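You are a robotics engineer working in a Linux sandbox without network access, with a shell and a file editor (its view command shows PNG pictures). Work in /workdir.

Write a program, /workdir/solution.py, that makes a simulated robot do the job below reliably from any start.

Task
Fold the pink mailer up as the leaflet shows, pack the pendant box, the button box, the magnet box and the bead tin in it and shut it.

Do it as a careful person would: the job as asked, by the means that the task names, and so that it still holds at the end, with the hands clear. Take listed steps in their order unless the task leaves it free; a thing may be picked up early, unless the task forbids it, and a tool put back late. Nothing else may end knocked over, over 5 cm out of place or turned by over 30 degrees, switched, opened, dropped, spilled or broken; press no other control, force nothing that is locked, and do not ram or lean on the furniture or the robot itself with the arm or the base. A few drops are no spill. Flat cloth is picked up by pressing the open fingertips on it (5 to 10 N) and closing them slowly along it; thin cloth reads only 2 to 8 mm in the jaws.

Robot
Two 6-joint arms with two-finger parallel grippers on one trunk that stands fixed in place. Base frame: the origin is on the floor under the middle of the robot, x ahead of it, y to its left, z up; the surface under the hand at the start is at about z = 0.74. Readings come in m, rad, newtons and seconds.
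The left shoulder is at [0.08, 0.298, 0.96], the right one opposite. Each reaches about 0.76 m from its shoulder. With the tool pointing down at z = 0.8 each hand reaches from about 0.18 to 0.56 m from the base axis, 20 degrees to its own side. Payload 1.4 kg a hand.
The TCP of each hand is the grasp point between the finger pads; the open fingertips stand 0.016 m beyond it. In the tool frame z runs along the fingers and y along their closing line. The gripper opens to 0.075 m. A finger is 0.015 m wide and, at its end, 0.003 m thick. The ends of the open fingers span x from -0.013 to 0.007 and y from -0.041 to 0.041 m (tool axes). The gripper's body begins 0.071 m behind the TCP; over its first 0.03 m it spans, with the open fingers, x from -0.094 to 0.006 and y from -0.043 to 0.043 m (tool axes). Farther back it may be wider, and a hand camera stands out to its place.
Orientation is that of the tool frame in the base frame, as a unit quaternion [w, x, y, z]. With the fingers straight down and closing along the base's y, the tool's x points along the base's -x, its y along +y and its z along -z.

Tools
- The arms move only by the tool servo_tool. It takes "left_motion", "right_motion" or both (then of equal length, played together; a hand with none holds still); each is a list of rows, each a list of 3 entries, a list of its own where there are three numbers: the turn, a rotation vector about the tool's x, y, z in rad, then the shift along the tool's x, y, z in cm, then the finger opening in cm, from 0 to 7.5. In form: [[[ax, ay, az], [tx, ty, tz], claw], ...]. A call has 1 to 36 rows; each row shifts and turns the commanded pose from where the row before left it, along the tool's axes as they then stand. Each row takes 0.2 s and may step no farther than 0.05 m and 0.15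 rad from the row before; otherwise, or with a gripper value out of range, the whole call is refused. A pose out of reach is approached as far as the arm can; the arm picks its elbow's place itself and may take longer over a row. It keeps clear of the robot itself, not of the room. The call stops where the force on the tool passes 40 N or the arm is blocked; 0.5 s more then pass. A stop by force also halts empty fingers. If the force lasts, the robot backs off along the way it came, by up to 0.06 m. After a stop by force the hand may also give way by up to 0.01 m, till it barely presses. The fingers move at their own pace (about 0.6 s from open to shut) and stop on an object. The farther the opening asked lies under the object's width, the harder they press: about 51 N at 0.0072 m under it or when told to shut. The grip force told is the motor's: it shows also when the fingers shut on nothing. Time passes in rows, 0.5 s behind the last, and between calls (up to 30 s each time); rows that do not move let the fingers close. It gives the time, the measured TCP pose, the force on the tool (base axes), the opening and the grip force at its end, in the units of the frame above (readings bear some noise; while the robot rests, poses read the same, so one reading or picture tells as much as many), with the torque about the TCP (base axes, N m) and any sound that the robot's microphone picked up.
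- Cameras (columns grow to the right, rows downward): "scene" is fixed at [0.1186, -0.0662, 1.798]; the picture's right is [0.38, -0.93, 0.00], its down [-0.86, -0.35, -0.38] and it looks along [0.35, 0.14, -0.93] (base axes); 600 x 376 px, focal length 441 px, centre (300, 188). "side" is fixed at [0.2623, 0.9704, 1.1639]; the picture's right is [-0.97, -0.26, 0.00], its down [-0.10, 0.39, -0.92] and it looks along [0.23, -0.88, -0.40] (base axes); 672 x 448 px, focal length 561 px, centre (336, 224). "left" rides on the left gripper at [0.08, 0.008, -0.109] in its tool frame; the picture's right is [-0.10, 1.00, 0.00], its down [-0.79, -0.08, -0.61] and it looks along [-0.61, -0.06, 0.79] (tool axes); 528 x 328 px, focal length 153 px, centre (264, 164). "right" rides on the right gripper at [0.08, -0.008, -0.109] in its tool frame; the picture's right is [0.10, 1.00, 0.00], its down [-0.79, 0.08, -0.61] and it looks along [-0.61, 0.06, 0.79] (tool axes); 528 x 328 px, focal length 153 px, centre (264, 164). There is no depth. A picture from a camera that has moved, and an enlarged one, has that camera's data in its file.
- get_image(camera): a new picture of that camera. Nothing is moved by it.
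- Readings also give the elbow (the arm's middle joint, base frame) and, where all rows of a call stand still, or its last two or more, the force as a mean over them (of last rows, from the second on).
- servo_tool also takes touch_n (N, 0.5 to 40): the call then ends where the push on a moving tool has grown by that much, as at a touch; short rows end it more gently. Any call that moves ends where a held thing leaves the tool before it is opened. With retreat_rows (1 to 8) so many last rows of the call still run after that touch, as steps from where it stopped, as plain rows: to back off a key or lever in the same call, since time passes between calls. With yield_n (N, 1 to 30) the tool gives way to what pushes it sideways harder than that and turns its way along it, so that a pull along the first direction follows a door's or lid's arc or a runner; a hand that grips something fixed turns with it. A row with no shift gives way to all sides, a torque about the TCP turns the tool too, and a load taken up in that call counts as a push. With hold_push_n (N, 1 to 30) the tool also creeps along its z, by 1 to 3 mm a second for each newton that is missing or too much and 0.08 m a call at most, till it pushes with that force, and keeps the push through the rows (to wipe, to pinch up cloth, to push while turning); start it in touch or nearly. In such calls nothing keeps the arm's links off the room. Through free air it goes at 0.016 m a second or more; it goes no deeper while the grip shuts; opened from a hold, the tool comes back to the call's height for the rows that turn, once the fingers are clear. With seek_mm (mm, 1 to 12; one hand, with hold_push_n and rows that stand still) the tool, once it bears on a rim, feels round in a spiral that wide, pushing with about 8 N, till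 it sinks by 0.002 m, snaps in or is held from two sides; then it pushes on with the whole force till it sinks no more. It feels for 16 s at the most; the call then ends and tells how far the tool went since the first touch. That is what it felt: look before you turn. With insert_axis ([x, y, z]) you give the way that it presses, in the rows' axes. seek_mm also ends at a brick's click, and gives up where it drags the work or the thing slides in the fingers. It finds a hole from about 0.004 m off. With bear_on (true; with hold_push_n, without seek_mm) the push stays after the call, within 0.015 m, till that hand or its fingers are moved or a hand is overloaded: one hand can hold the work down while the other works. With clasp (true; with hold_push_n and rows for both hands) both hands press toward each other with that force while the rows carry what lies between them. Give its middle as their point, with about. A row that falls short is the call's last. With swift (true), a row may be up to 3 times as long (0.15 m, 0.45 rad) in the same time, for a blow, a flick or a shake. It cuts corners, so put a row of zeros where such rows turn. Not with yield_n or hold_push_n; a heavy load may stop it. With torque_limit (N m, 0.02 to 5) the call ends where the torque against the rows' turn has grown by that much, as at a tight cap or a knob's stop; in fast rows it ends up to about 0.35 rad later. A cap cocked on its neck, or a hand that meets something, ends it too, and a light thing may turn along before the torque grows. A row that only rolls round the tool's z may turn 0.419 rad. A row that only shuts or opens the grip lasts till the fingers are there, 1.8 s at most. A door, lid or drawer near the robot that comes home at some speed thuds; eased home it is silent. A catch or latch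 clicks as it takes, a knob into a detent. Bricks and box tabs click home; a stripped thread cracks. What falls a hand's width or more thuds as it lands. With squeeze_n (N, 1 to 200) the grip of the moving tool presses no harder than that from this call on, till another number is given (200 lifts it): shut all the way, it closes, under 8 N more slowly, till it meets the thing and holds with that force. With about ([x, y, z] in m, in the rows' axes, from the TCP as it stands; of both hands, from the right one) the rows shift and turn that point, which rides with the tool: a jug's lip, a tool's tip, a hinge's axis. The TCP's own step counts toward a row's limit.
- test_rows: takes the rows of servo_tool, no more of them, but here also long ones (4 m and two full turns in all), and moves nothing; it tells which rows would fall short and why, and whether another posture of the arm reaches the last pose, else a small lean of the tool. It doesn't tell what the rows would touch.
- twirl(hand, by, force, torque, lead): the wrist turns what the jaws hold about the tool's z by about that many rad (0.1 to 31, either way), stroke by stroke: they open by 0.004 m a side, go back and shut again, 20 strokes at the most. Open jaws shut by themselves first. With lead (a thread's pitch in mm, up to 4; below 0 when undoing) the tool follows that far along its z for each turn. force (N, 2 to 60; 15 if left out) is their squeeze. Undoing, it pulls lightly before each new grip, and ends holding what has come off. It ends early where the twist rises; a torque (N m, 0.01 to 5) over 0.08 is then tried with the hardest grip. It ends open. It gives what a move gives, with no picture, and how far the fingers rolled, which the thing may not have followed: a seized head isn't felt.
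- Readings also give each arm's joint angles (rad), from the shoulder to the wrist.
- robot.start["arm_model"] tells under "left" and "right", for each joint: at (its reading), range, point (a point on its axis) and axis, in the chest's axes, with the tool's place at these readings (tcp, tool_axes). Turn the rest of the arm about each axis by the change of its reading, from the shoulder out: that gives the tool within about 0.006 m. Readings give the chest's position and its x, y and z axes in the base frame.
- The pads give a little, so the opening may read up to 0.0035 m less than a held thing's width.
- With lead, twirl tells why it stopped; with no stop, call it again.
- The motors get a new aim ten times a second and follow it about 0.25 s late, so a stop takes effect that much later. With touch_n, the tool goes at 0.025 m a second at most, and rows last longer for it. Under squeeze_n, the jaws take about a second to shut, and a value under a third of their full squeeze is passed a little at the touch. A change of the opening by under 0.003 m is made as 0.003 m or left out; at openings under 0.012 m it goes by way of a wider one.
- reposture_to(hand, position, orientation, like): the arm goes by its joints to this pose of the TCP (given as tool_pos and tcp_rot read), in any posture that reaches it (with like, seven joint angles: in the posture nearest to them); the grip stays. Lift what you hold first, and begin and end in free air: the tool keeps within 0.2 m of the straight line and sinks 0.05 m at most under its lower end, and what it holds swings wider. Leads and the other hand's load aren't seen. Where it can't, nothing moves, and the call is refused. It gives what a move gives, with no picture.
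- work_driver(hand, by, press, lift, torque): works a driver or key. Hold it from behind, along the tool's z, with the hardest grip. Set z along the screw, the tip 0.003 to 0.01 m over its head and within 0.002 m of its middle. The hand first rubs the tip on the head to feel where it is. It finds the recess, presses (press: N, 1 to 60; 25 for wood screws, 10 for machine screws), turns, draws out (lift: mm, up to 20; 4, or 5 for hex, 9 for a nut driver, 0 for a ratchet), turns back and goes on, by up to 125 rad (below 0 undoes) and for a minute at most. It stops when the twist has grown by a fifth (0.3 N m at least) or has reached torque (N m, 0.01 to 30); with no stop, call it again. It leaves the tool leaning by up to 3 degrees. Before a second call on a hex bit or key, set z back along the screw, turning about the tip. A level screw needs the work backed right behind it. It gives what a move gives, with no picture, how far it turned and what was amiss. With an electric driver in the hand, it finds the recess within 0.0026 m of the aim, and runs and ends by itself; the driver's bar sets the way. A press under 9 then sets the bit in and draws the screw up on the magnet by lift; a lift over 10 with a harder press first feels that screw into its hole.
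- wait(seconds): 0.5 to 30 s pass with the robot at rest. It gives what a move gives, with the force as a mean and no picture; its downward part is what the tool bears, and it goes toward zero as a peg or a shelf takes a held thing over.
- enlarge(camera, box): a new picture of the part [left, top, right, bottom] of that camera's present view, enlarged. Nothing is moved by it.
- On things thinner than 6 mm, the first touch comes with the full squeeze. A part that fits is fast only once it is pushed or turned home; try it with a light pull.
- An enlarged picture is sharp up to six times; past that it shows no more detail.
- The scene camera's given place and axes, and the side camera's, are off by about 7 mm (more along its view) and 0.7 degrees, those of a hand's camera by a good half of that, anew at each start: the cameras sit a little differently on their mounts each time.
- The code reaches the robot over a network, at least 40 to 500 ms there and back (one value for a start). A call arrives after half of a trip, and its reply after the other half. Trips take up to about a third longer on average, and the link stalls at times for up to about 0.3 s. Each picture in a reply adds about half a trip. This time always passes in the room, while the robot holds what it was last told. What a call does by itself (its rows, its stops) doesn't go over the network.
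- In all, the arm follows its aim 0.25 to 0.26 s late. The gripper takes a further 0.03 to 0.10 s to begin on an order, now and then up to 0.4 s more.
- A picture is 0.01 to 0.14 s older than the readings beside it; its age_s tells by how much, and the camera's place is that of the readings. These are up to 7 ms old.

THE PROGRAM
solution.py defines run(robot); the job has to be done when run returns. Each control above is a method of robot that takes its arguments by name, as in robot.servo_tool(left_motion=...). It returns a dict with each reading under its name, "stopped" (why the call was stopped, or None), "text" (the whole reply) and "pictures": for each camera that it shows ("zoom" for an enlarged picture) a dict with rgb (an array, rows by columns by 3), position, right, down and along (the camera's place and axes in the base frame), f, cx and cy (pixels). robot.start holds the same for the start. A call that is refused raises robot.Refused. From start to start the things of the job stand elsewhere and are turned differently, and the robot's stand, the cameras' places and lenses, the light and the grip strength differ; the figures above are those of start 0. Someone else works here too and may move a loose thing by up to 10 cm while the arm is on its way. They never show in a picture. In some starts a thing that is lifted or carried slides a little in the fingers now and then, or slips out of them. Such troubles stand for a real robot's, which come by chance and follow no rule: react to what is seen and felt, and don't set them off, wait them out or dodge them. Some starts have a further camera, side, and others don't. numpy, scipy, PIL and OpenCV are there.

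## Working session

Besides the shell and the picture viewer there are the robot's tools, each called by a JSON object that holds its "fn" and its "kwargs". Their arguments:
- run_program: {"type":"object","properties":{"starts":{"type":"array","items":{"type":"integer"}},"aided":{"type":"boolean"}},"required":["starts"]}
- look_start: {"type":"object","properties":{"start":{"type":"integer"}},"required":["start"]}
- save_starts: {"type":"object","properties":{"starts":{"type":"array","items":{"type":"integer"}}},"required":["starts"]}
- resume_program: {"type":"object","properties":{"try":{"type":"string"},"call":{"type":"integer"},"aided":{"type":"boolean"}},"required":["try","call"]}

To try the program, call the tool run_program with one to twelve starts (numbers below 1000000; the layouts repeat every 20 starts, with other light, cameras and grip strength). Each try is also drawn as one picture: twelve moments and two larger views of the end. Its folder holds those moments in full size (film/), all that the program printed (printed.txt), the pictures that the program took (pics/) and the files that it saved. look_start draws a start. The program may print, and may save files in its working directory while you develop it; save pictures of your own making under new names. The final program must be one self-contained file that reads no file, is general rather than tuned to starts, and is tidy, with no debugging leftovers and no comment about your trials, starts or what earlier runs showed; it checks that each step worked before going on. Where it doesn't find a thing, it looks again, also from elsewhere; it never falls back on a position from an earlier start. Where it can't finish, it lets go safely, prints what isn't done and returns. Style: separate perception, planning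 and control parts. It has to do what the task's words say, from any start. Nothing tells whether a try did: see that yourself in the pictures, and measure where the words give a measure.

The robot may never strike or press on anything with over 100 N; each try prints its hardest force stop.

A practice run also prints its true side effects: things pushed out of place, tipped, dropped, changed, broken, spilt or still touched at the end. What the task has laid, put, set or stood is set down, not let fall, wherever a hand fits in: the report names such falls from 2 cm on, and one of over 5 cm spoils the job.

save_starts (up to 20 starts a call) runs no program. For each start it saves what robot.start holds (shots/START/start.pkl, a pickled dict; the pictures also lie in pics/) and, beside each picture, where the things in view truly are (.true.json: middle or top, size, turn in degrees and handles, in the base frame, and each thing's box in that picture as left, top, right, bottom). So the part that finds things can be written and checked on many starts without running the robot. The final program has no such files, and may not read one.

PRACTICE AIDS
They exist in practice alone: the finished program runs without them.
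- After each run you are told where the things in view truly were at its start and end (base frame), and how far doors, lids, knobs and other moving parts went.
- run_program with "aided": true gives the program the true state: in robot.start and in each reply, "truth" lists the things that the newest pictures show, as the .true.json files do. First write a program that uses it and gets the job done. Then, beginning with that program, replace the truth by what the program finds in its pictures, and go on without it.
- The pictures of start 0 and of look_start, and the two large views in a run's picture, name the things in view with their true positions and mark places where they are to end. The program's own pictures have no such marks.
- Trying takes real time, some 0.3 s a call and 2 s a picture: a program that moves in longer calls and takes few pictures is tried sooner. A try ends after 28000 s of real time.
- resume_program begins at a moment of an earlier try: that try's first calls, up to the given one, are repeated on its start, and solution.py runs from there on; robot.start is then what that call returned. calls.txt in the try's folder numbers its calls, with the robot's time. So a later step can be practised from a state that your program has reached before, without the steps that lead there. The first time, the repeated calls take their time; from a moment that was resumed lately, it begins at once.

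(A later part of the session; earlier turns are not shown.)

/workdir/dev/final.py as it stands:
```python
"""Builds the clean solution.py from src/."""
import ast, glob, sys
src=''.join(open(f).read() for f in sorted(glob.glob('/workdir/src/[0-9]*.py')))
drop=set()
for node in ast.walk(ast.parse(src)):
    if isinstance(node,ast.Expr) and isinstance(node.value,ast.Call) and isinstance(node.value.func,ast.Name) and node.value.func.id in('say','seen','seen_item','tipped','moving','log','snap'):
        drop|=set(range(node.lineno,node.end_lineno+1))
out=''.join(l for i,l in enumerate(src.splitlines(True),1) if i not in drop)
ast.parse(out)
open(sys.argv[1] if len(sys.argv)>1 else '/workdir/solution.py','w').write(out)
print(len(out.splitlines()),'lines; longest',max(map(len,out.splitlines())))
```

View /workdir/runs/090_start71/film.png

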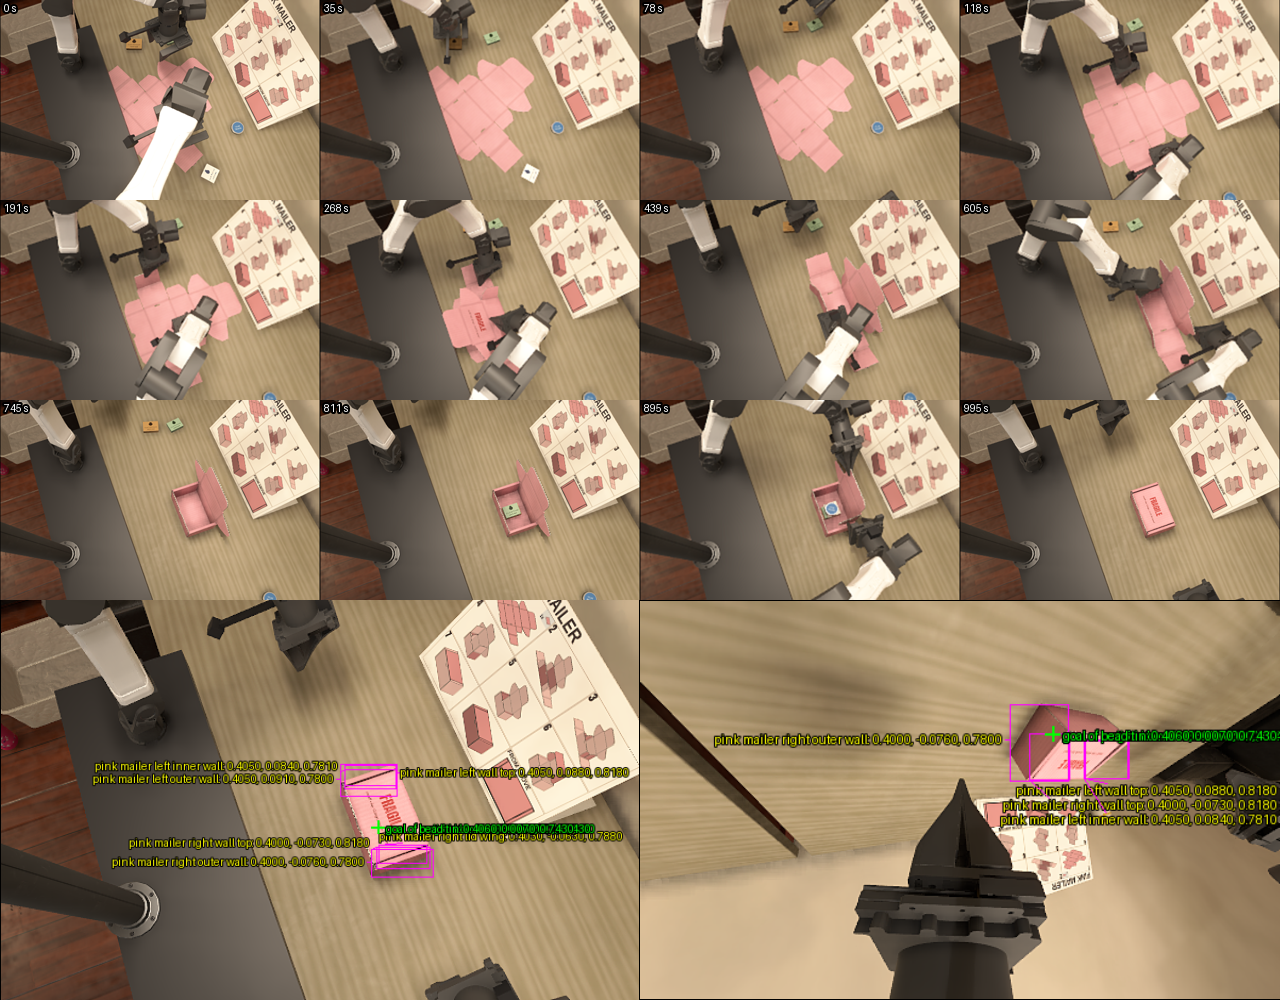

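```bash
cd /workdir; python3 dev/final.py; sed -n 1,420p solution.py
```

```text
2107 lines; longest 158
"""Fold the pink mailer, pack the four small things in it and shut it."""
import re
from collections import namedtuple

import cv2
import numpy as np
from scipy import linalg, ndimage, optimize
from scipy.spatial import ConvexHull
from scipy.spatial.transform import Rotation


# ----------------------------------------------------------------------------
# Geometry. Lengths are in mm and angles in degrees; only class Arms and class
# View deal in the robot's own units.
# ----------------------------------------------------------------------------

HANDS = ("left", "right")
SIDE = {"left": -1, "right": 1}  # the hand's side along the mailer's x
OTHER = {"left": "right", "right": "left"}
UP = np.array([0.0, 0.0, 1.0])
TABLE = 740.0

Pose = namedtuple("Pose", "p R w")  # TCP, tool axes (columns), finger opening


class Failure(Exception):
    """A step that could not be done."""


def vec(*values):
    return np.array(values, float)


def unit(v):
    return np.asarray(v, float) / np.linalg.norm(v)


def sin(a):
    return np.sin(np.radians(a))


def cos(a):
    return np.cos(np.radians(a))


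def tan(a):
    return np.tan(np.radians(a))


def wrap(a, period=360):
    return (a + period / 2) % period - period / 2


def turn(rotvec):
    return Rotation.from_rotvec(np.radians(rotvec)).as_matrix()


def turn_between(Ra, Rb):
    """The rotation vector, in the axes Ra, that takes Ra to Rb."""
    return np.degrees(Rotation.from_matrix(Ra.T @ Rb).as_rotvec())


def axes(z, x):
    """A frame with this z, and its x as near to the given one as may be."""
    z = unit(z)
    x = unit(x - z * (z @ x))
    return np.c_[x, np.cross(z, x), z]


def rigid(R=np.eye(3), p=(0, 0, 0)):
    T = np.eye(4)
    T[:3, :3], T[:3, 3] = R, p
    return T


def apply(T, points):
    return np.asarray(points, float) @ T[:3, :3].T + T[:3, 3]


def between(a, b, share):
    """The pose this share of the way from a to b."""
    return Pose(a.p + share * (b.p - a.p), a.R @ turn(share * turn_between(a.R, b.R)), b.w)


def shifted(pose, by, w=None):
    return Pose(pose.p + by, pose.R, pose.w if w is None else w)


def moved(T, pose):
    return Pose(apply(T, pose.p), T[:3, :3] @ pose.R, pose.w)


def nudge(values, pivot):
    """The transform that turns by values[3:] about the pivot and shifts by values[:3]."""
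    R = turn(values[3:])
    return rigid(R, pivot - R @ pivot + values[:3])


# ---- the arms

FINGERTIP = vec(2, 0, 16)  # in tool axes, fingers shut
PALM = vec(6, 0, -71)  # the edge of the gripper's body, between the fingers
WRIST = vec(44, 0, 166.3)  # from the wrist's centre to the TCP, in tool axes
TOOL_DOWN = np.diag([-1.0, 1.0, -1.0])
JOINT_LOW = vec(-147.8, -88, 2, -88, -88, -118)
JOINT_HIGH = vec(147.8, 118, 175, 88, 88, 118)
STIFFNESS = vec(180, 350, 240, 14, 16, 9.5) * 1000  # of the joints, N mm per rad


def shoulder(hand):
    return vec(60, -300 * SIDE[hand], 960)


def joints_for(hand, pose):
    """The joint angles of a pose, and how far (degrees) they are from a limit."""
    wrist = pose.p - pose.R @ WRIST - shoulder(hand)
    base = np.degrees(np.arctan2(wrist[1], wrist[0]))
    local = turn(-base * UP) @ pose.R @ TOOL_DOWN
    pitch, swing, roll = Rotation.from_matrix(local).as_euler("YXZ", degrees=True)
    out = np.hypot(wrist[0], wrist[1]) - 20 + 74 * sin(pitch)
    up = wrist[2] + 74 * cos(pitch)
    upper, fore, span = 264, np.hypot(245, 60), np.hypot(out, up)
    bend = np.degrees(np.arccos(np.clip((span**2 - upper**2 - fore**2) / (2 * upper * fore), -1, 1)))
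    lift = np.degrees(np.arctan2(out, up) - np.arctan2(fore * sin(bend), upper + fore * cos(bend)))
    elbow = bend + np.degrees(np.arctan2(60, 245))
    q = vec(base, lift, elbow, pitch - lift - elbow + 180, swing, roll)
    return q, min((q - JOINT_LOW).min(), (JOINT_HIGH - q).min(), (upper + fore - span) / 2)


def links(hand, q):
    """The frames of the six links, each with its origin on its joint's axis, and the tool's."""
    steps = ((shoulder(hand), q[0] * UP), ((20, 0, 0), (0, q[1], 0)), ((0, 0, 264), (0, q[2], 0)),
             ((-60, 0, 245), (0, q[3] - 180, 0)), ((0, 0, -74), (q[4], 0, 0)), ((0, 0, 0), q[5] * UP))
    frames, T = [], np.eye(4)
    for offset, rotation in steps:
        T = T @ rigid(turn(rotation), offset)
        frames.append(T)
    return frames + [T @ rigid(TOOL_DOWN, TOOL_DOWN @ WRIST)]


def jacobian(hand, q, point):
    """How a point of the tool shifts (mm) and the tool turns (rad) per rad of each joint."""
    spins = [T[:3, axis] for T, axis in zip(links(hand, q), (2, 1, 1, 1, 0, 2))]
    return np.array([np.r_[np.cross(spin, point - T[:3, 3]), spin] for T, spin in zip(links(hand, q), spins)]).T


def misreading(hand, q, errors):
    """From the tool's pose as read to the true one. errors: the shoulder's shift and the joints' offsets."""
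    return rigid(p=errors[:3]) @ links(hand, q + errors[3:])[-1] @ np.linalg.inv(links(hand, q)[-1])


def fingertip(pose, finger=0):
    """The tip of finger +1 or -1 (by the tool's y), or the middle between them."""
    return pose.p + pose.R @ (FINGERTIP + vec(0, finger * pose.w / 2, 0))


def within_joints(hand, pose, margin=4.0):
    """The pose, turned about its fingertip as far as the wrist's joints need."""
    q, low, high = joints_for(hand, pose)[0], JOINT_LOW + (0, 0, 0, margin, margin, margin), JOINT_HIGH - (0, 0, 0, margin, margin, margin)
    if ((low < q) & (q < high))[3:].all():
        return pose

    def reached(q):
        tool = links(hand, q)[-1]
        return Pose(tool[:3, 3], tool[:3, :3], pose.w)

    def misses(q):
        return np.r_[10 * (fingertip(reached(q)) - fingertip(pose)), turn_between(pose.R, reached(q).R)]

    return reached(optimize.least_squares(misses, np.clip(q, low + 0.1, high - 0.1), bounds=(low, high), xtol=1e-4).x)


def loaded(hand, pose, force, finger=0, point=None):
    """What to tell the soft arm, so that it stands at the pose while a fingertip, or a point of the tool, exerts the force."""
    q = joints_for(hand, pose)[0]
    give = jacobian(hand, q, fingertip(pose, finger) if point is None else pose.p + pose.R @ point)[:3].T @ force / STIFFNESS
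    free, told = links(hand, q)[-1], links(hand, q + np.degrees(give))[-1]
    return Pose(pose.p + told[:3, 3] - free[:3, 3], told[:3, :3], pose.w)


# ---- the mailer. Its frame: x along the front wall, y toward the lid, z up.

BOARD = 3.0
FRONT, RIM, SIDE_FOLD, EAR_FOLD, WING_FOLD = 51.5, 128.8, 83.2, 79.8, 72.0
TUCK_FOLD, TOP_FOLD, INNER_FOLD, INNER_EDGE = 228.0, 160.3, 167.1, 241.5
WALL = RIM - FRONT
HUB = vec(0, 47, 0)  # the flat blank needs the least room when it turns about this point

Panel = namedtuple("Panel", "parent fold outward outline")


def make_panels():
    """Each panel's parent, a point of its fold, the way it extends, and its outline when flat."""
    def mirrored(points, sx=1, sy=1):
        return np.array(points, float) * (sx, sy)

    def about_x(half):
        return np.r_[mirrored(half), mirrored(half, sx=-1)[::-1]]

    def about_y(half):
        return np.r_[mirrored(half), mirrored(half, sy=-1)[::-1]]

    ear = [(80, 55), (123, 55), (127, 59), (127, 110.5), (103, 125), (80, 127)]
    wing = [(72, 223.5), (140, 198.5), (140, 174.5), (127, 160), (116.5, 150), (98, 138.5), (82, 133), (72, 131.5)]
    tuck = [(67.5, TUCK_FOLD), (67.5, 281), (66, 289), (61.6, 295), (55, 299.5), (47.5, 301)]
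    panels = {
        "base": Panel(None, (0, FRONT), (0, -1), about_x([(SIDE_FOLD, -FRONT), (SIDE_FOLD, FRONT)])),
        "front": Panel("base", (0, -FRONT), (0, -1), about_x([(80.5, -FRONT), (80.5, -RIM)])),
        "back": Panel("base", (0, FRONT), (0, 1), about_x([(80.5, FRONT), (80.5, RIM)])),
        "lid": Panel("back", (0, RIM), (0, 1), about_x([(72.7, RIM), (72.7, TUCK_FOLD)])),
        "tuck": Panel("lid", (0, TUCK_FOLD), (0, 1), about_x(tuck)),
    }
    for hand, s in SIDE.items():
        for name, parent, fold, outline in (
                ("front ear", "front", EAR_FOLD, mirrored(ear, sy=-1)),
                ("back ear", "back", EAR_FOLD, ear),
                ("wing", "lid", WING_FOLD, wing),
                ("outer", "base", SIDE_FOLD, about_y([(SIDE_FOLD, 53), (TOP_FOLD, 53)])),
                ("top", hand + " outer", TOP_FOLD, about_y([(TOP_FOLD, 53), (INNER_FOLD, 49)])),
                ("inner", hand + " top", INNER_FOLD, about_y([(INNER_FOLD, 48.7), (INNER_EDGE, 46)]))):
            panels[f"{hand} {name}"] = Panel(parent, (s * fold, 0), (s, 0), mirrored(outline, sx=s))
    return panels


PANELS = make_panels()


def side_panels(hand):
    return [f"{hand} {name}" for name in ("outer", "top", "inner", "front ear", "back ear")]


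def hanging_on(name):
    """A panel and all that turn with it."""
    return [name] + [other for child, panel in PANELS.items() if panel.parent == name for other in hanging_on(child)]


class Mailer:
    """Where the mailer lies and how far each of its panels is folded. The base's fold is how far it rocks on its back edge."""

    def __init__(self, origin, yaw, folds=None):
        self.origin, self.yaw = vec(*origin), float(yaw)
        self.folds = dict.fromkeys(PANELS, 0.0)
        self.folds.update(folds or {})

    def copy(self):
        return Mailer(self.origin, self.yaw, self.folds)

    def folded(self, folds):
        return Mailer(self.origin, self.yaw, {**self.folds, **folds})

    def frame(self):
        return rigid(turn(self.yaw * UP), self.origin)

    def world(self, point):
        return apply(self.frame(), point)

    def direction(self, v):
        return turn(self.yaw * UP) @ np.asarray(v, float)

    def local(self, point):
        return (np.asarray(point, float) - self.origin) @ turn(self.yaw * UP)

    def corners(self):
        """The corners of each panel, in the world."""
        frames = self.panel_frames()
        return [apply(frames[name], np.pad(panel.outline, ((0, 0), (0, 1)))) for name, panel in PANELS.items()]

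    def panel_frames(self):
        """For each panel, the transform from the flat blank's frame to the world."""
        frames = {None: self.frame()}
        turns = turn([vec(outward[1], -outward[0], 0) * self.folds[name] for name, (_, _, outward, _) in PANELS.items()])
        for (name, panel), R in zip(PANELS.items(), turns):
            pivot = vec(*panel.fold, BOARD / 2)
            frames[name] = frames[panel.parent] @ rigid(R, pivot - R @ pivot)
        return frames

    def tool(self, tip, pointing, camera, w=0.0, finger=0, panel=None):
        """The pose with a fingertip at tip. All is given in the mailer's frame, or as on a panel of the flat blank."""
        R = axes(pointing, vec(*camera))
        pose = Pose(tip - R @ (FINGERTIP + vec(0, finger * w / 2, 0)), R, float(w))
        return moved(self.panel_frames()[panel] if panel else self.frame(), pose)


# ---- the things to pack, in the order of the task: length and width of each. They are all equally high.

ITEMS = {"pendant box": (64, 46), "button box": (58, 44), "magnet box": (50, 50), "bead tin": (48, 48)}
ITEM_HEIGHT, TIN_LABEL = 16.0, 41.0

Item = namedtuple("Item", "name xy yaw score")

# ----------------------------------------------------------------------------
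# Perception
# ----------------------------------------------------------------------------

class View:
    """A picture with its camera. A hand's camera comes with the hand's pose as it was read."""

    def __init__(self, picture, name="scene", pose=None):
        self.name, self.pose = name, pose
        self.rgb = np.asarray(picture["rgb"], np.float32)
        self.f, self.centre = picture["f"], vec(picture["cx"], picture["cy"])
        self.given = rigid(np.c_[picture["right"], picture["down"], picture["along"]], 1000 * vec(*picture["position"]))
        self.camera = self.given
        self.joints = joints_for(name, pose)[0] if pose else None
        self.hidden = np.zeros(self.rgb.shape[:2], np.uint8)
        smooth = cv2.GaussianBlur(self.rgb, (0, 0), 0.8)
        red, green, blue = np.moveaxis(smooth, -1, 0)
        self.pink = (red + blue - 2 * green) / (red + green + blue + 60)
        self.colour = np.log(smooth + 20)

    def placed(self, errors, play=np.zeros(6)):
        """The camera's true pose, from the known errors and what this picture alone is off by."""
        if self.pose is None:
            return nudge(errors[self.name] + play, self.given[:3, 3]) @ self.given
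        mounted = self.given @ nudge(errors[self.name + " mount"], 0 * UP)
        return nudge(play, self.pose.p) @ misreading(self.name, self.joints, errors[self.name]) @ mounted

    def project(self, points, camera=None):
        camera = self.camera if camera is None else camera
        seen = (np.asarray(points, float) - camera[:3, 3]) @ camera[:3, :3]
        return self.centre + self.f * seen[..., :2] / np.maximum(seen[..., 2:], 1.0)

    def rays(self, pixels):
        flat = (np.asarray(pixels, float) - self.centre) / self.f
        return np.concatenate([flat, np.ones_like(flat[..., :1])], -1) @ self.camera[:3, :3].T

    def on_plane(self, pixels, z):
        rays = self.rays(pixels)
        return self.camera[:3, 3] + rays * ((z - self.camera[2, 3]) / rays[..., 2:])

    def sample(self, image, pixels, order=1, outside=0.0):
        """Pixel (i, j) covers the columns i to i + 1 and the rows j to j + 1."""
        return ndimage.map_coordinates(image, [pixels[..., 1] - 0.5, pixels[..., 0] - 0.5], order=order, cval=outside)

    def silhouette(self, solids, margin):
        """Marks what these convex solids cover, widened by a margin in mm."""
        mask = np.zeros_like(self.hidden)
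        for corners in solids:
            depth = (corners - self.camera[:3, 3]) @ self.camera[:3, 2]
            if (depth > 15).sum() > 2:
                hull = cv2.convexHull(np.clip(self.project(corners[depth > 15]), -5000, 5000).astype(np.int32))
                cv2.fillConvexPoly(mask, hull, 1)
                if margin:
                    cv2.polylines(mask, [hull], True, 1, int(np.clip(2 * margin * self.f / depth[depth > 15].mean(), 1, 60)))
        return mask


def gripper_solids(hand, w):
    """Convex pieces of a gripper, in tool axes."""
    def block(*spans):
        return np.array(np.meshgrid(*spans), float).reshape(3, -1).T

    blade = ([(7, 0, 16), (-3, 0, 16), (7, 3, 16), (-3, 3, 16), (7, 0, -9), (-23, 0, -9), (7, 7, -9), (-23, 5, -9)],
             [(7, 0, -9), (-23, 0, -9), (7, 7, -9), (-23, 5, -9), (7, 0, -46), (-62, 0, -46), (7, 22, -46), (-62, 14, -46)],
             [(7, 0, -46), (-62, 0, -46), (7, 22, -46), (-62, 14, -46), (7, 0, -71), (7, 30, -71), (-92, 0, -58), (-92, 18, -71)])
    solids = [np.array(piece, float) * (1, f, 1) + (0, f * w / 2, 0) for f in (1, -1) for piece in blade]
    stalk = -8 * SIDE[hand]
    return solids + [block((-90, 6), (-45, 45), (-88, -71)), block((-73, -15), (-29, 29), (-135, -88)),
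                     block((-20, 85), (stalk - 6, stalk + 6), (-134, -120)), block((70, 106), (stalk - 14, stalk + 14), (-135, -105))]


def arm_solids(hand, pose):
    """Convex pieces of a whole arm, in the world."""
    def rod(a, b, radius):
        ring = np.array([(cos(t), sin(t), 0) for t in range(0, 360, 45)]) @ axes(vec(*b) - a, vec(3, 5, 8)).T * radius * 1.08
        return np.r_[ring + a, ring + b]

    frames = links(hand, joints_for(hand, pose)[0])
    rods = ((1, (0, 0, 0), (0, 0, 264), 34), (1, (0, -48, 264), (0, 48, 264), 34), (2, (0, 0, 0), (-60, 0, 55), 33),
            (2, (-60, 0, 45), (-60, 0, 245), 28), (3, (0, -35, 0), (0, 35, 0), 30), (3, (25, 0, -20), (25, 0, -55), 28),
            (3, (38, 0, -74), (92, 0, -74), 29), (4, (0, 0, 28), (0, 0, -36), 30))
    return ([apply(frames[link], rod(a, b, radius)) for link, a, b, radius in rods]
            + [apply(rigid(pose.R, pose.p), piece) for piece in gripper_solids(hand, pose.w)])


class Slab:
    """A panel as a convex solid, with points along the outlines of its two faces."""

    def __init__(self, name):
        outline = PANELS[name].outline
        folds = [p for n, p in PANELS.items() if p.parent and name in (n, p.parent)]
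        planes, pink, points, tangents = [(0, 0, 1, -BOARD), (0, 0, -1, 0)], [True, True], [], []
        for a, b in zip(outline, np.roll(outline, -1, 0)):
            along = unit(b - a)
            out = vec(along[1], -along[0])
            out *= np.sign(out @ (a - outline.mean(0)))
            planes.append((*out, 0, -out @ a))
            pink.append(any(abs(out @ p.outward) > 0.999 and abs((a - p.fold) @ p.outward) < 1 for p in folds))
            count = int(np.linalg.norm(b - a) / 5)
            for share in (np.arange(count) + 0.5) / max(count, 1):
                x, y = a + share * (b - a)
                if not (name == "front" and abs(x) < 13 and y < -RIM + 1 or name.endswith("inner") and abs(y) < 11):
                    points += [(x, y, 0), (x, y, BOARD)]
                    tangents += [(*along, 0)] * 2
        self.planes, self.pink = np.array(planes, float), np.array(pink)
        self.points, self.tangents = np.reshape(points, (-1, 3)), np.reshape(tangents, (-1, 3))


SLABS = {name: Slab(name) for name in PANELS}


def cast(frames, origin, rays):
    """For each ray, the depth at which it meets the mailer and whether it meets a pink face there."""
    depth, pink = np.full(len(rays), np.inf), np.zeros(len(rays), bool)
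    for name, slab in SLABS.items():
        R, p = frames[name][:3, :3], frames[name][:3, 3]
        rate = rays @ (R @ slab.planes[:, :3].T)
        rate[np.abs(rate) < 1e-9] = 1e-9
        crossing = -(slab.planes[:, :3] @ (R.T @ (origin - p)) + slab.planes[:, 3]) / rate
        entering = np.where(rate < 0, crossing, -np.inf)
        enter = entering.max(1)
        hit = (enter < np.where(rate > 0, crossing, np.inf).min(1)) & (enter > 0) & (enter < depth)
        depth[hit], pink[hit] = enter[hit], slab.pink[entering.argmax(1)[hit]]
    return depth, pink


OUTLINE_OWNER = np.array([name for name, slab in SLABS.items() for _ in slab.points])


def outline_points(frames, ahead=0.0):
```

```bash
cd /workdir; sed -n 420,840p solution.py
```

```text
def outline_points(frames, ahead=0.0):
    return np.concatenate([apply(frames[name], slab.points + ahead * slab.tangents) for name, slab in SLABS.items()])


def pink_borders(view, box, chosen=True):
    """The outline points at which the view should show pink ending: index, pixel, way out of the pink, pixels per mm."""
    frames = box.panel_frames()
    points = outline_points(frames)
    pixels = view.project(points)
    tangents = view.project(outline_points(frames, 1.0)) - pixels
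    length = np.linalg.norm(tangents, axis=1)
    depth = (points - view.camera[:3, 3]) @ view.camera[:3, 2]
    index = np.flatnonzero(chosen & (depth > 25) & (length * depth / view.f > 0.25) & (view.sample(view.hidden, pixels, 0, 1) == 0))
    pixels, depth = pixels[index], depth[index]
    normals = tangents[index, ::-1] * (1, -1) / length[index, None]
    wide = np.maximum(1.5, 2.6 * view.f / depth)[:, None]
    beside = np.concatenate([pixels + step * normals for step in (-wide, -1.5, -0.3, 0.3, 1.5, wide)])
    far, pink = (values.reshape(6, -1) for values in cast(frames, view.camera[:3, 3], view.rays(beside)))
    slit = pink[0] & pink[5] & (np.abs(far[0] - depth) < 10) & (np.abs(far[5] - depth) < 10)
    keep = (np.minimum(far[2], far[3]) > depth - 6) & (pink[1] == pink[2]) & (pink[3] == pink[4]) & (pink[2] != pink[3]) & ~slit
    return index[keep], pixels[keep], (normals * np.where(pink[2], 1, -1)[:, None])[keep], view.f / depth[keep]


def find_steps(view, pixels, normals, reach):
    """Along each normal, within reach (pixels), the offset of the best fall from pink, and its strength."""
    offsets = np.arange(-int(reach.max()) - 2, int(reach.max()) + 3)
    line = pixels[:, None] + offsets[:, None] * normals[:, None]
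    across = normals[:, None, ::-1] * (1, -1)
    profile = sum(view.sample(view.pink, line + k * across) for k in (-1.5, 0, 1.5)) / 3
    fall = profile[:, :-2] - profile[:, 2:]
    fall[view.sample(view.hidden, line[:, 1:-1], 0, 1) > 0] = 0
    merit = np.minimum(fall, 0.08 + fall / 10) * np.exp(-(offsets[1:-1] / reach[:, None]) ** 2)
    merit[:, [0, -1]] = -1
    merit[:, 1:-1][(fall[:, 1:-1] < fall[:, :-2]) | (fall[:, 1:-1] < fall[:, 2:])] = -1
    rows, best = np.arange(len(pixels)), np.clip(merit.argmax(1), 1, fall.shape[1] - 2)
    before, peak, after = (fall[rows, best + k] for k in (-1, 0, 1))
    fine = np.clip((after - before) / np.maximum(2 * (2 * peak - before - after), 1e-6), -0.5, 0.5)
    found = offsets[1:-1][best] + fine
    return found, np.where(np.abs(found) <= reach, np.clip((peak - 0.012) / 0.03, 0, 1), 0)


def pink_votes(view, box):
    """For each pixel, 1 if it is as pink as the mailer, -1 if it is not, and 0 if that can't be told."""
    near = (view.silhouette(box.corners(), 30) > 0) & (view.hidden == 0)
    level = np.percentile(view.pink[near], 80) if near.any() else 0.0
    return np.clip((view.pink - level + 0.085) / 0.02, -1, 1) * (view.hidden == 0)


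def evidence(view, votes, box, chosen):
    """How well a view bears out the mailer: by the pink that it covers, and by the chosen outline points."""
    index, pixels, normals, scale = pink_borders(view, box, chosen)
    total = (votes * view.silhouette(box.corners(), 0)).sum() * (np.linalg.norm(box.origin - view.camera[:3, 3]) / view.f) ** 2 / 80
    if len(index):
        offsets, strength = find_steps(view, pixels, normals, np.clip(4 * scale, 2.5, 80))
        total += (strength * np.exp(-(offsets / np.hypot(1, 3 * scale)) ** 2) - 0.35).sum()
    return total


SWINGS = {"base": (0, 21, 2), "front": (0, 111, 3), "back": (0, 105, 2), "lid": (-20, 101, 3), "tuck": (-10, 121, 3),
          "ear": (-60, 141, 5), "wing": (-10, 141, 4), "outer": (0, 91, 3), "inner": (0, 131, 3)}


def scan_fold(views, box, name):
    """The angle of one fold that the views bear out best. Where they tell little, the angle stays."""
    chosen, votes = np.isin(OUTLINE_OWNER, hanging_on(name)), [pink_votes(view, box) for view in views]
    angles = np.r_[box.folds[name], np.arange(*SWINGS[name.split()[-1]])]
    totals = vec(*[sum(evidence(*seen, box.folded({name: a}), chosen) for seen in zip(views, votes)) for a in angles])
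    totals[0] += 4
    return angles[totals.argmax()]


class Fit:
    """Fits the mailer, and if asked the robot's errors, to the borders of the pink in some views.

    spread names the mailer's unknowns ("x", "y", "yaw" or a panel) with the standard deviations of their first
    guesses. With doubt, the covariance of the errors that LEARNED lists, these are fitted too."""

    LEARNED = [("scene", k) for k in range(6)] + [(hand, k) for hand in HANDS for k in range(9)]
    PLAY = vec(1.2, 1.2, 1.0, 0.2, 0.2, 0.2)  # of a hand's camera, from picture to picture

    def __init__(self, box, views, errors, spread, doubt=None):
        self.start, self.views, self.known = box.copy(), views, errors
        spread = {**spread, **{(i, k): self.PLAY[k] for i, view in enumerate(views) if view.pose for k in range(6)}}
        self.names, self.prior = list(spread), np.diag(vec(*spread.values()) ** -2.0)
        if doubt is not None:
            self.names, self.prior = self.LEARNED + self.names, linalg.block_diag(np.linalg.inv(doubt), self.prior)
        self.values = np.zeros(len(self.names))

    def align(self, view):
        """Starts a hand's errors at likely values with which its view puts the mailer on the pink."""
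        own = [k for k, name in enumerate(self.names) if name[0] == view.name]
        spread = np.linalg.cholesky(np.linalg.inv(self.prior)[np.ix_(own, own)])
        votes, corners, random = pink_votes(view, self.start), self.start.corners(), np.random.default_rng(0)
        area = view.silhouette(corners, 0).sum() + 500.0

        def merit(draw):
            view.camera = view.placed({**self.known, view.name: self.known[view.name] + spread @ draw})
            return (votes * view.silhouette(corners, 0)).sum() / area - draw @ draw / 300

        best = np.zeros(len(own))
        for width in (1.5, 1.0, 0.6, 0.3):
            best = max([best, *(best + width * random.normal(size=(40, len(own))))], key=merit)
        self.values[own] = spread @ best

    def state(self, values):
        """The mailer, the errors, and each view's play."""
        box, errors = self.start.copy(), {name: known.copy() for name, known in self.known.items()}
        errors.update({i: np.zeros(6) for i in range(len(self.views))})
        for name, value in zip(self.names, values):
            if isinstance(name, tuple):
                errors[name[0]][name[1]] += value
            elif name in box.folds:
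                box.folds[name] += value
            elif name == "yaw":
                box.yaw += value
            else:
                box.origin["xyz".index(name)] += value
        return box, errors

    def measure(self, reach):
        """Looks for each border within reach (mm). Gives their views, outline indices, misses (pixels),
        tolerances, strengths, and how the misses change with the unknowns."""
        self.box, self.errors = self.state(self.values)
        points = outline_points(self.box.panel_frames())
        others = [self.state(self.values + 0.1 * e) for e in np.eye(len(self.names))]
        shifts = {k: outline_points(box.panel_frames()) for k, (box, _) in enumerate(others) if isinstance(self.names[k], str)}
        found = [(*np.zeros((2, 0), int), *np.zeros((3, 0)), np.zeros((0, len(self.names))))]
        for i, view in enumerate(self.views):
            view.camera = view.placed(self.errors, self.errors[i])
            index, pixels, normals, scale = pink_borders(view, self.box)
            if len(index):
                offsets, strength = find_steps(view, pixels, normals, np.clip(reach * scale, 2.5, 80))
                slopes = np.zeros((len(index), len(self.names)))
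                for k, (name, (_, errors)) in enumerate(zip(self.names, others)):
                    if k in shifts:
                        slopes[:, k] = ((view.project(shifts[k][index]) - pixels) * normals).sum(1) / 0.1
                    elif name[0] in (i, view.name):
                        slopes[:, k] = ((view.project(points[index], view.placed(errors, errors[i])) - pixels) * normals).sum(1) / 0.1
                found.append((np.full(len(index), i), index, -offsets, np.hypot(0.5, max(reach / 3, 0.8) * scale), strength, slopes))
        return [np.concatenate(part) for part in zip(*found)]

    def refine(self, reaches=(14, 10, 6, 4, 2.5, 2.5)):
        for reach in reaches:
            _, _, miss, noise, strength, slopes = self.measure(reach)
            step = np.zeros(len(self.names))
            for _ in range(5):
                trust = strength / (1 + ((miss + slopes @ step) / noise) ** 2) ** 2 / (2 * noise) ** 2
                normal = slopes.T @ (slopes * trust[:, None]) + self.prior
                step = -np.linalg.solve(normal, slopes.T @ (trust * miss) + self.prior @ self.values)
            self.values = self.values + step
        self.covariance = np.linalg.inv(normal)
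        self.deviation = dict(zip(self.names, np.sqrt(np.diag(self.covariance))))
        source, index, miss, noise, strength, _ = self.measure(2.5)
        good = strength * np.exp(-(miss / noise / 1.8) ** 2)
        self.agreement = {name: (good[OUTLINE_OWNER[index] == name].sum(), (OUTLINE_OWNER[index] == name).sum()) for name in PANELS}
        self.fitting = [view for i, view in enumerate(self.views) if good[source == i].sum() >= 0.4 * ((source == i).sum() - 10)]
        return self

    def score(self, names=PANELS):
        """The share of these panels' expected borders that were found."""
        good, count = np.reshape([self.agreement[name] for name in names], (-1, 2)).sum(0)
        return good / (count + 5)

    def belies(self, name):
        """Whether the views miss most of the borders that go with a fold."""
        good, count = np.sum([self.agreement[other] for other in hanging_on(name)], 0)
        return good < 0.4 * (count - 8)


def finger_outline(w):
    """Points along the open fingers' outline as their own camera sees it, and the outline's direction there."""
    corners = np.array([(6.7, 19.25, -42), (6.7, 6.3, -11), (6.7, 2.2, 14), (6.7, 0, 14), (-7.7, 0, 14), (-26.1, 0, -11), (-39.2, 0, -32)])
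    sides = ((0, np.linspace(0.1, 0.85, 8)), (1, np.linspace(0.2, 0.85, 5)), (2, [0.5, 0.6]),
             (4, np.linspace(0.15, 0.9, 6)), (5, np.linspace(0.2, 0.9, 4)))
    points = np.array([corners[k] + t * (corners[k + 1] - corners[k]) for k, shares in sides for t in shares]) + (0, w / 2, 0)
    along = np.array([unit(corners[k + 1] - corners[k]) for k, shares in sides for _ in shares])
    return np.r_[points, points * (1, -1, 1)], np.r_[along, along * (-1, 1, -1)]


def fit_mount(views):
    """How a hand's camera sits off its given place, from where it shows the open fingers."""
    view, mount = views[0], np.zeros(6)
    light = cv2.GaussianBlur(np.mean([v.rgb.max(2) for v in views], 0), (0, 0), 0.6)
    points, along = finger_outline(view.pose.w)
    in_tool = np.linalg.inv(rigid(view.pose.R, view.pose.p)) @ view.given

    def seen(values, ahead=0):
        return view.project(points + ahead * along, in_tool @ nudge(values, 0 * UP))

    for reach in (10, 6, 3, 2.5):
        normals = np.array([unit(t[::-1] * (-1, 1)) for t in seen(mount, 1) - seen(mount)])
        offsets = np.arange(-reach, reach + 0.01, 0.25)
        profile = view.sample(light, seen(mount)[:, None] + offsets[:, None] * normals[:, None])
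        rise = profile[:, 4:] - profile[:, :-4]
        found = seen(mount) + offsets[2:-2][rise.argmax(1), None] * normals
        strength = np.clip((rise.max(1) - 6) / 12, 0, 1)
        mount = optimize.least_squares(lambda m: np.r_[((seen(m) - found) * normals).sum(1) * strength / 0.5, m / (2, 2, 5, 0.3, 0.3, 0.3)],
                                       mount, loss="soft_l1").x
    return mount


class Plan:
    """The table as seen from straight above, in cells of some mm: rows along x, columns along y."""

    def __init__(self, cell, low=(-50, -700), high=(950, 750)):
        self.cell, self.low = cell, vec(*low)
        self.places = np.stack(np.meshgrid(*[np.arange(a, b, cell) for a, b in zip(low, high)], indexing="ij"), -1) + cell / 2

    def cells(self, points):
        return tuple(np.moveaxis(((points - self.low) / self.cell).astype(int), -1, 0))

    def draw(self, view, image, z=TABLE):
        """A picture's values in each cell, and whether the view shows the cell."""
        pixels = view.project(np.concatenate([self.places, np.full_like(self.places[..., :1], z)], -1))
        layers = [view.sample(layer, pixels) for layer in np.moveaxis(np.atleast_3d(image), -1, 0)]
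        return np.squeeze(np.stack(layers, -1)), view.sample(view.hidden, pixels, 0, 1) == 0


def search_mailer(view, box, reach, swing):
    """Where, within reach and swing of where it was, the mailer's shape best matches the pink in a view of the whole table."""
    plan, best, half = Plan(5.0), (-np.inf, None), 90
    pink, shown = plan.draw(view, view.pink)
    votes = (np.clip((pink - np.median(pink[shown]) - 0.05) / 0.025, -1, 1) * shown).astype(np.float32)
    near = np.linalg.norm(plan.places - box.origin[:2], axis=-1) < reach
    for yaw in box.yaw + np.arange(-swing, swing, 3):
        shape = np.zeros((2 * half + 1, 2 * half + 1), np.float32)
        for corners in Mailer(box.origin, yaw, box.folds).corners():
            cells = (view.on_plane(view.project(corners), TABLE) - box.origin)[:, :2] / plan.cell + half
            cv2.fillPoly(shape, [np.round(cells[:, ::-1] * 8).astype(np.int32)], 1, shift=3)
        match = cv2.matchTemplate(np.pad(votes, half), 1.5 * shape - 0.5 * cv2.dilate(shape, np.ones((9, 9))), cv2.TM_CCORR) * near
        if match.max() > best[0]:
            best = match.max(), Mailer((*plan.places[np.unravel_index(match.argmax(), match.shape)], TABLE), wrap(yaw), box.folds)
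    return best[1]


def fit_folds(views, errors, box, doubtful, fixed):
    """Fits the mailer's place and folds. The doubtful folds may be at any angle; the fixed ones are taken as they are."""
    fixed = fixed if box.folds["back"] < 50 else fixed + ["base"]
    loose = [name for name in PANELS if name not in fixed and not name.endswith("top")]
    fit = Fit(box, views, errors, {"x": 10, "y": 10, "yaw": 3, **dict.fromkeys(doubtful, 6)}).refine((20, 14, 10, 6, 4))
    for _ in range(3):
        box, scanned = fit.box, [name for name in loose if name in doubtful or fit.belies(name)]
        before = box.copy()
        for name in scanned:
            box.folds[name] = scan_fold(views, box, name)
        fit = Fit(box, views, errors, {"x": 4, "y": 4, "yaw": 1.5, **dict.fromkeys(loose, 3)}).refine((8, 6, 4, 2.5, 2.5))
        if all(abs(fit.box.folds[name] - before.folds[name]) < 6 for name in scanned):
            break
    return fit


class TableMap(Plan):
    """What a view of the scene camera tells about the table round the mailer."""

    def __init__(self, view, box):
        super().__init__(4.0)
        self.x, self.y = np.moveaxis(self.places, -1, 0)
        colour, self.shown = self.draw(view, view.colour)
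        mailer = self.draw(view, view.silhouette(box.corners(), 8))[0] > 0
        self.taken = ndimage.binary_opening((self.unlike_wood(colour, self.shown & ~mailer, box) > 1) & self.shown & ~mailer)
        blobs, count = ndimage.label(ndimage.binary_fill_holes(self.taken) & self.shown & ~mailer)
        areas = np.bincount(blobs.ravel()) * self.cell**2
        self.spots = [spot for k in range(1, count + 1) if 700 < areas[k] < 9000 for spot in self.middles(blobs == k)]
        fixed = self.taken & (areas[blobs] >= 9000) & (np.abs(self.y) < 200)
        self.front = np.max(self.x[fixed & (self.x < box.origin[0])], initial=100)
        self.back = np.min(self.x[fixed & (self.x > box.origin[0])], initial=900)

    def unlike_wood(self, colour, shown, box):
        """Over 1 where a cell's colour is not the table's, which is fitted outward from the mailer. Shade counts little."""
        x, y = (self.x - box.origin[0] - 40) / 400, (self.y - box.origin[1]) / 400
        terms = np.stack([np.ones_like(x), x, y, x * x, x * y, y * y], -1)
        wood = np.median(colour[shown & (np.abs(x) < 0.35) & (np.abs(y) < 1.1)], 0)
        for reach in (0.4, 0.5, 0.7, 1, 1, 1):
            light = (colour - wood).mean(-1)
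            tint = np.linalg.norm(colour - wood - light[..., None], axis=-1)
            unlike = np.linalg.norm([tint / 0.09, np.maximum(light, 0) / 0.25, np.minimum(light, 0) / 0.7], axis=0)
            bare = shown & (unlike < 0.8) & (light > -0.25) & (np.abs(x) < reach) & (np.abs(y) < 1.4)
            wood = terms @ np.linalg.lstsq(terms[bare], colour[bare], rcond=None)[0]
        return unlike

    def middles(self, blob):
        """The middle of each thing in a blob."""
        depth = ndimage.distance_transform_edt(blob) * self.cell
        while depth.max() > 11:
            spot = self.places[np.unravel_index(depth.argmax(), depth.shape)]
            depth[np.linalg.norm(self.places - spot, axis=-1) < 42] = 0
            yield spot


def top_outline(name):
    """Points round an item's top, or the round tin's label, and the way outward at each."""
    if name == "bead tin":
        outward = np.array([(cos(t), sin(t)) for t in np.arange(32) * 360 / 32])
        return outward * TIN_LABEL / 2, outward
    sides = vec((1, 0), (0, 1), (-1, 0), (0, -1))
    points = [(out + share * out[::-1]) * ITEMS[name] / 2 for out in sides for share in np.linspace(-0.8, 0.8, 8)]
    return np.array(points), np.repeat(sides, 8, 0)


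def colour_gap(a, b):
    """How far two colours differ, with a change of brightness at half weight."""
    return np.linalg.norm(a - b - (a - b).mean(-1, keepdims=True) / 2, axis=-1)


def fit_item(view, name, near, reach, z=TABLE + ITEM_HEIGHT):
    """Where within reach of near the item's top fits best: a step all round its outline, and one hue inside."""
    half = reach + 50
    plan = Plan(0.5, near - half, near + half)
    colour, shown = plan.draw(view, view.colour, z)
    points, outward = top_outline(name)
    best = Item(name, near, 0.0, 0.0)
    for span, step, swing, gap in ((reach, 2.0, np.arange(-90, 90, 5), 2.5), (3, 0.5, np.arange(-6, 6.1, 1.5), 1.5)):
        shifts = np.arange(-span, span + 0.1, step)
        centres = best.xy + np.stack(np.meshgrid(shifts, shifts), -1).reshape(-1, 2)
        found = []
        for yaw in [0.0] if name == "bead tin" else best.yaw + swing:
            rings = np.array([points - gap * outward, points + gap * outward]) @ turn(yaw * UP)[:2, :2].T
            cells = plan.cells(centres[:, None] + rings[:, None])
            (inside, outside), weight = colour[cells], shown[cells].all(0)
            own = (inside * weight[..., None]).sum(1, keepdims=True) / np.maximum(weight.sum(1), 1)[:, None, None]
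            contrast = 2 * colour_gap(inside, outside) - colour_gap(inside, own)
            scores = (np.tanh(contrast / 0.2) * weight).sum(1) / (0.7 * weight.sum(1) + 0.3 * len(points))
            found.append(Item(name, centres[scores.argmax()], yaw, scores.max()))
        best = max(found, key=lambda item: item.score)
    return best


class Eyes:
    """Takes the pictures, learns the errors of the cameras and the arms, and follows the mailer."""

    def __init__(self, arms):
        self.arms, self.errors = arms, arms.errors
        start = arms.robot.start["pictures"]
        self.errors["scene"] = np.zeros(6)
        self.doubt = np.diag(vec(5, 5, 8, 0.5, 0.5, 0.5, *[7, 7, 4, 0.6, 1, 1, 2.3, 1.8, 3.2] * 2) ** 2)
        self.whole = {"scene": View(start["scene"])}
        for hand in HANDS:
            self.whole[hand] = View(start[hand], hand, arms.as_read(hand))
            self.errors[hand + " mount"] = fit_mount([self.whole[hand]])

    def prepare(self, picture, name):
        """A view with its camera set right and the arms hidden."""
        view = View(picture, name, self.arms.as_read(name) if name in HANDS else None)
        view.camera = view.placed(self.errors)
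        for hand in HANDS:
            solids = arm_solids(hand, self.arms.pose(hand))
            view.hidden |= view.silhouette(solids[8:16], 3) if hand == name else view.silhouette(solids, 10)
        return view

    def take(self, name):
        return self.prepare(self.arms.call("get_image", camera=name)["pictures"][name], name)

    def close_up(self, points, margin=30, name="scene"):
        """An enlarged view of these points."""
        whole = self.whole[name]
        height, width = whole.hidden.shape
        camera = whole.placed(self.errors)
        if name in HANDS:
            now = self.arms.pose(name)
            camera = rigid(now.R, now.p) @ np.linalg.inv(rigid(whole.pose.R, whole.pose.p)) @ whole.given
        pixels = whole.project(np.concatenate([points + margin * vec(x, y, 0) for x in (-1, 1) for y in (-1, 1)]), camera)
        low = np.clip(pixels.min(0), 0, (width - 20, height - 20))
        high = np.clip(pixels.max(0), low + 20, (width, height))
        return self.prepare(self.arms.call("enlarge", camera=name, box=np.r_[low, high].astype(int).tolist())["pictures"]["zoom"], name)

    def views(self, box, hands):
        return [self.close_up(outline_points(box.panel_frames()), 30, name) for name in ("scene", *hands)]

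    def learn(self, guess, views):
        """The fit of the flat blank and of the errors. A hand's view that stays at odds with it is left out."""
        spread = {"x": 25, "y": 25, "yaw": 5}
        fit = Fit(Fit(guess, views[:1], self.errors, spread).refine((30, 20, 14, 10, 6, 4)).box, views, self.errors, spread, self.doubt)
        for view in views[1:]:
            fit.align(view)
        fit.refine((20, 14, 10, 6, 4, 2.5, 2.5))
        return fit if len(fit.fitting) == len(views) or views[0] not in fit.fitting else self.learn(guess, fit.fitting)

    def find_flat(self, box=None):
        """The flat blank, or None. Each sight of it also tells more about the errors."""
        for guess in (box, None) if box else (None,):
            guess = guess or search_mailer(self.take("scene"), Mailer((400, 0, TABLE), 0), 500, 180)
            fit = self.learn(guess, self.views(guess, ()) + [self.take(hand) for hand in HANDS])
            if fit.score() > 0.5:
                self.errors.update({name: fit.errors[name] for name in ("scene",) + HANDS})
                self.doubt = fit.covariance[:len(self.doubt), :len(self.doubt)]
                return fit.box
        return None

    def follow(self, box, doubtful, fixed, hands):
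        """The mailer as the scene camera and these hands now show it, or None."""
        for moved_off in (False, True):
            guess = search_mailer(self.take("scene"), box, 160, 60) if moved_off else box
            fit = fit_folds(self.views(guess, hands), self.errors, guess, doubtful, fixed)
            if fit.score() > 0.45:
                return fit.box.folded({"base": 0.0})
        return None

    def identify(self, names, near, reach, camera="scene", z=TABLE + ITEM_HEIGHT, least=0.8):
        """Which of these items lies within reach of a place, or None."""
        view = self.close_up(vec(*near, z)[None], reach + 50, camera)
        fits = [fit_item(view, name, near, reach, z) for name in names]
        best = max(fits, key=lambda item: item.score)
        return best if best.score > least else None

    def scan_table(self, box, wanted, camera):
        """A map of the table, and the items found on it. wanted: their names, each with the place to look at first."""
        view = self.take(camera)
        table, items = TableMap(view, box), {}
        for spot in sorted(table.spots, key=lambda spot: min(np.linalg.norm(spot - place) for place in wanted.values())):
            near = view.on_plane(view.project(vec(*spot, TABLE)), TABLE + ITEM_HEIGHT)[:2]
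            in_range = table.front < near[0] < 830 and (camera == "scene" or np.linalg.norm(near - view.pose.p[:2]) < 220)
            item = in_range and self.identify(ITEMS, near, 16, camera)
            if item and (item.name not in items or item.score > items[item.name].score):
                items[item.name] = item
            if all(name in items and items[name].score > 0.95 for name in wanted):
                break
        return table, items


# ----------------------------------------------------------------------------
# Planning: where a hand has to be, for a mailer in a given state. Places and
```

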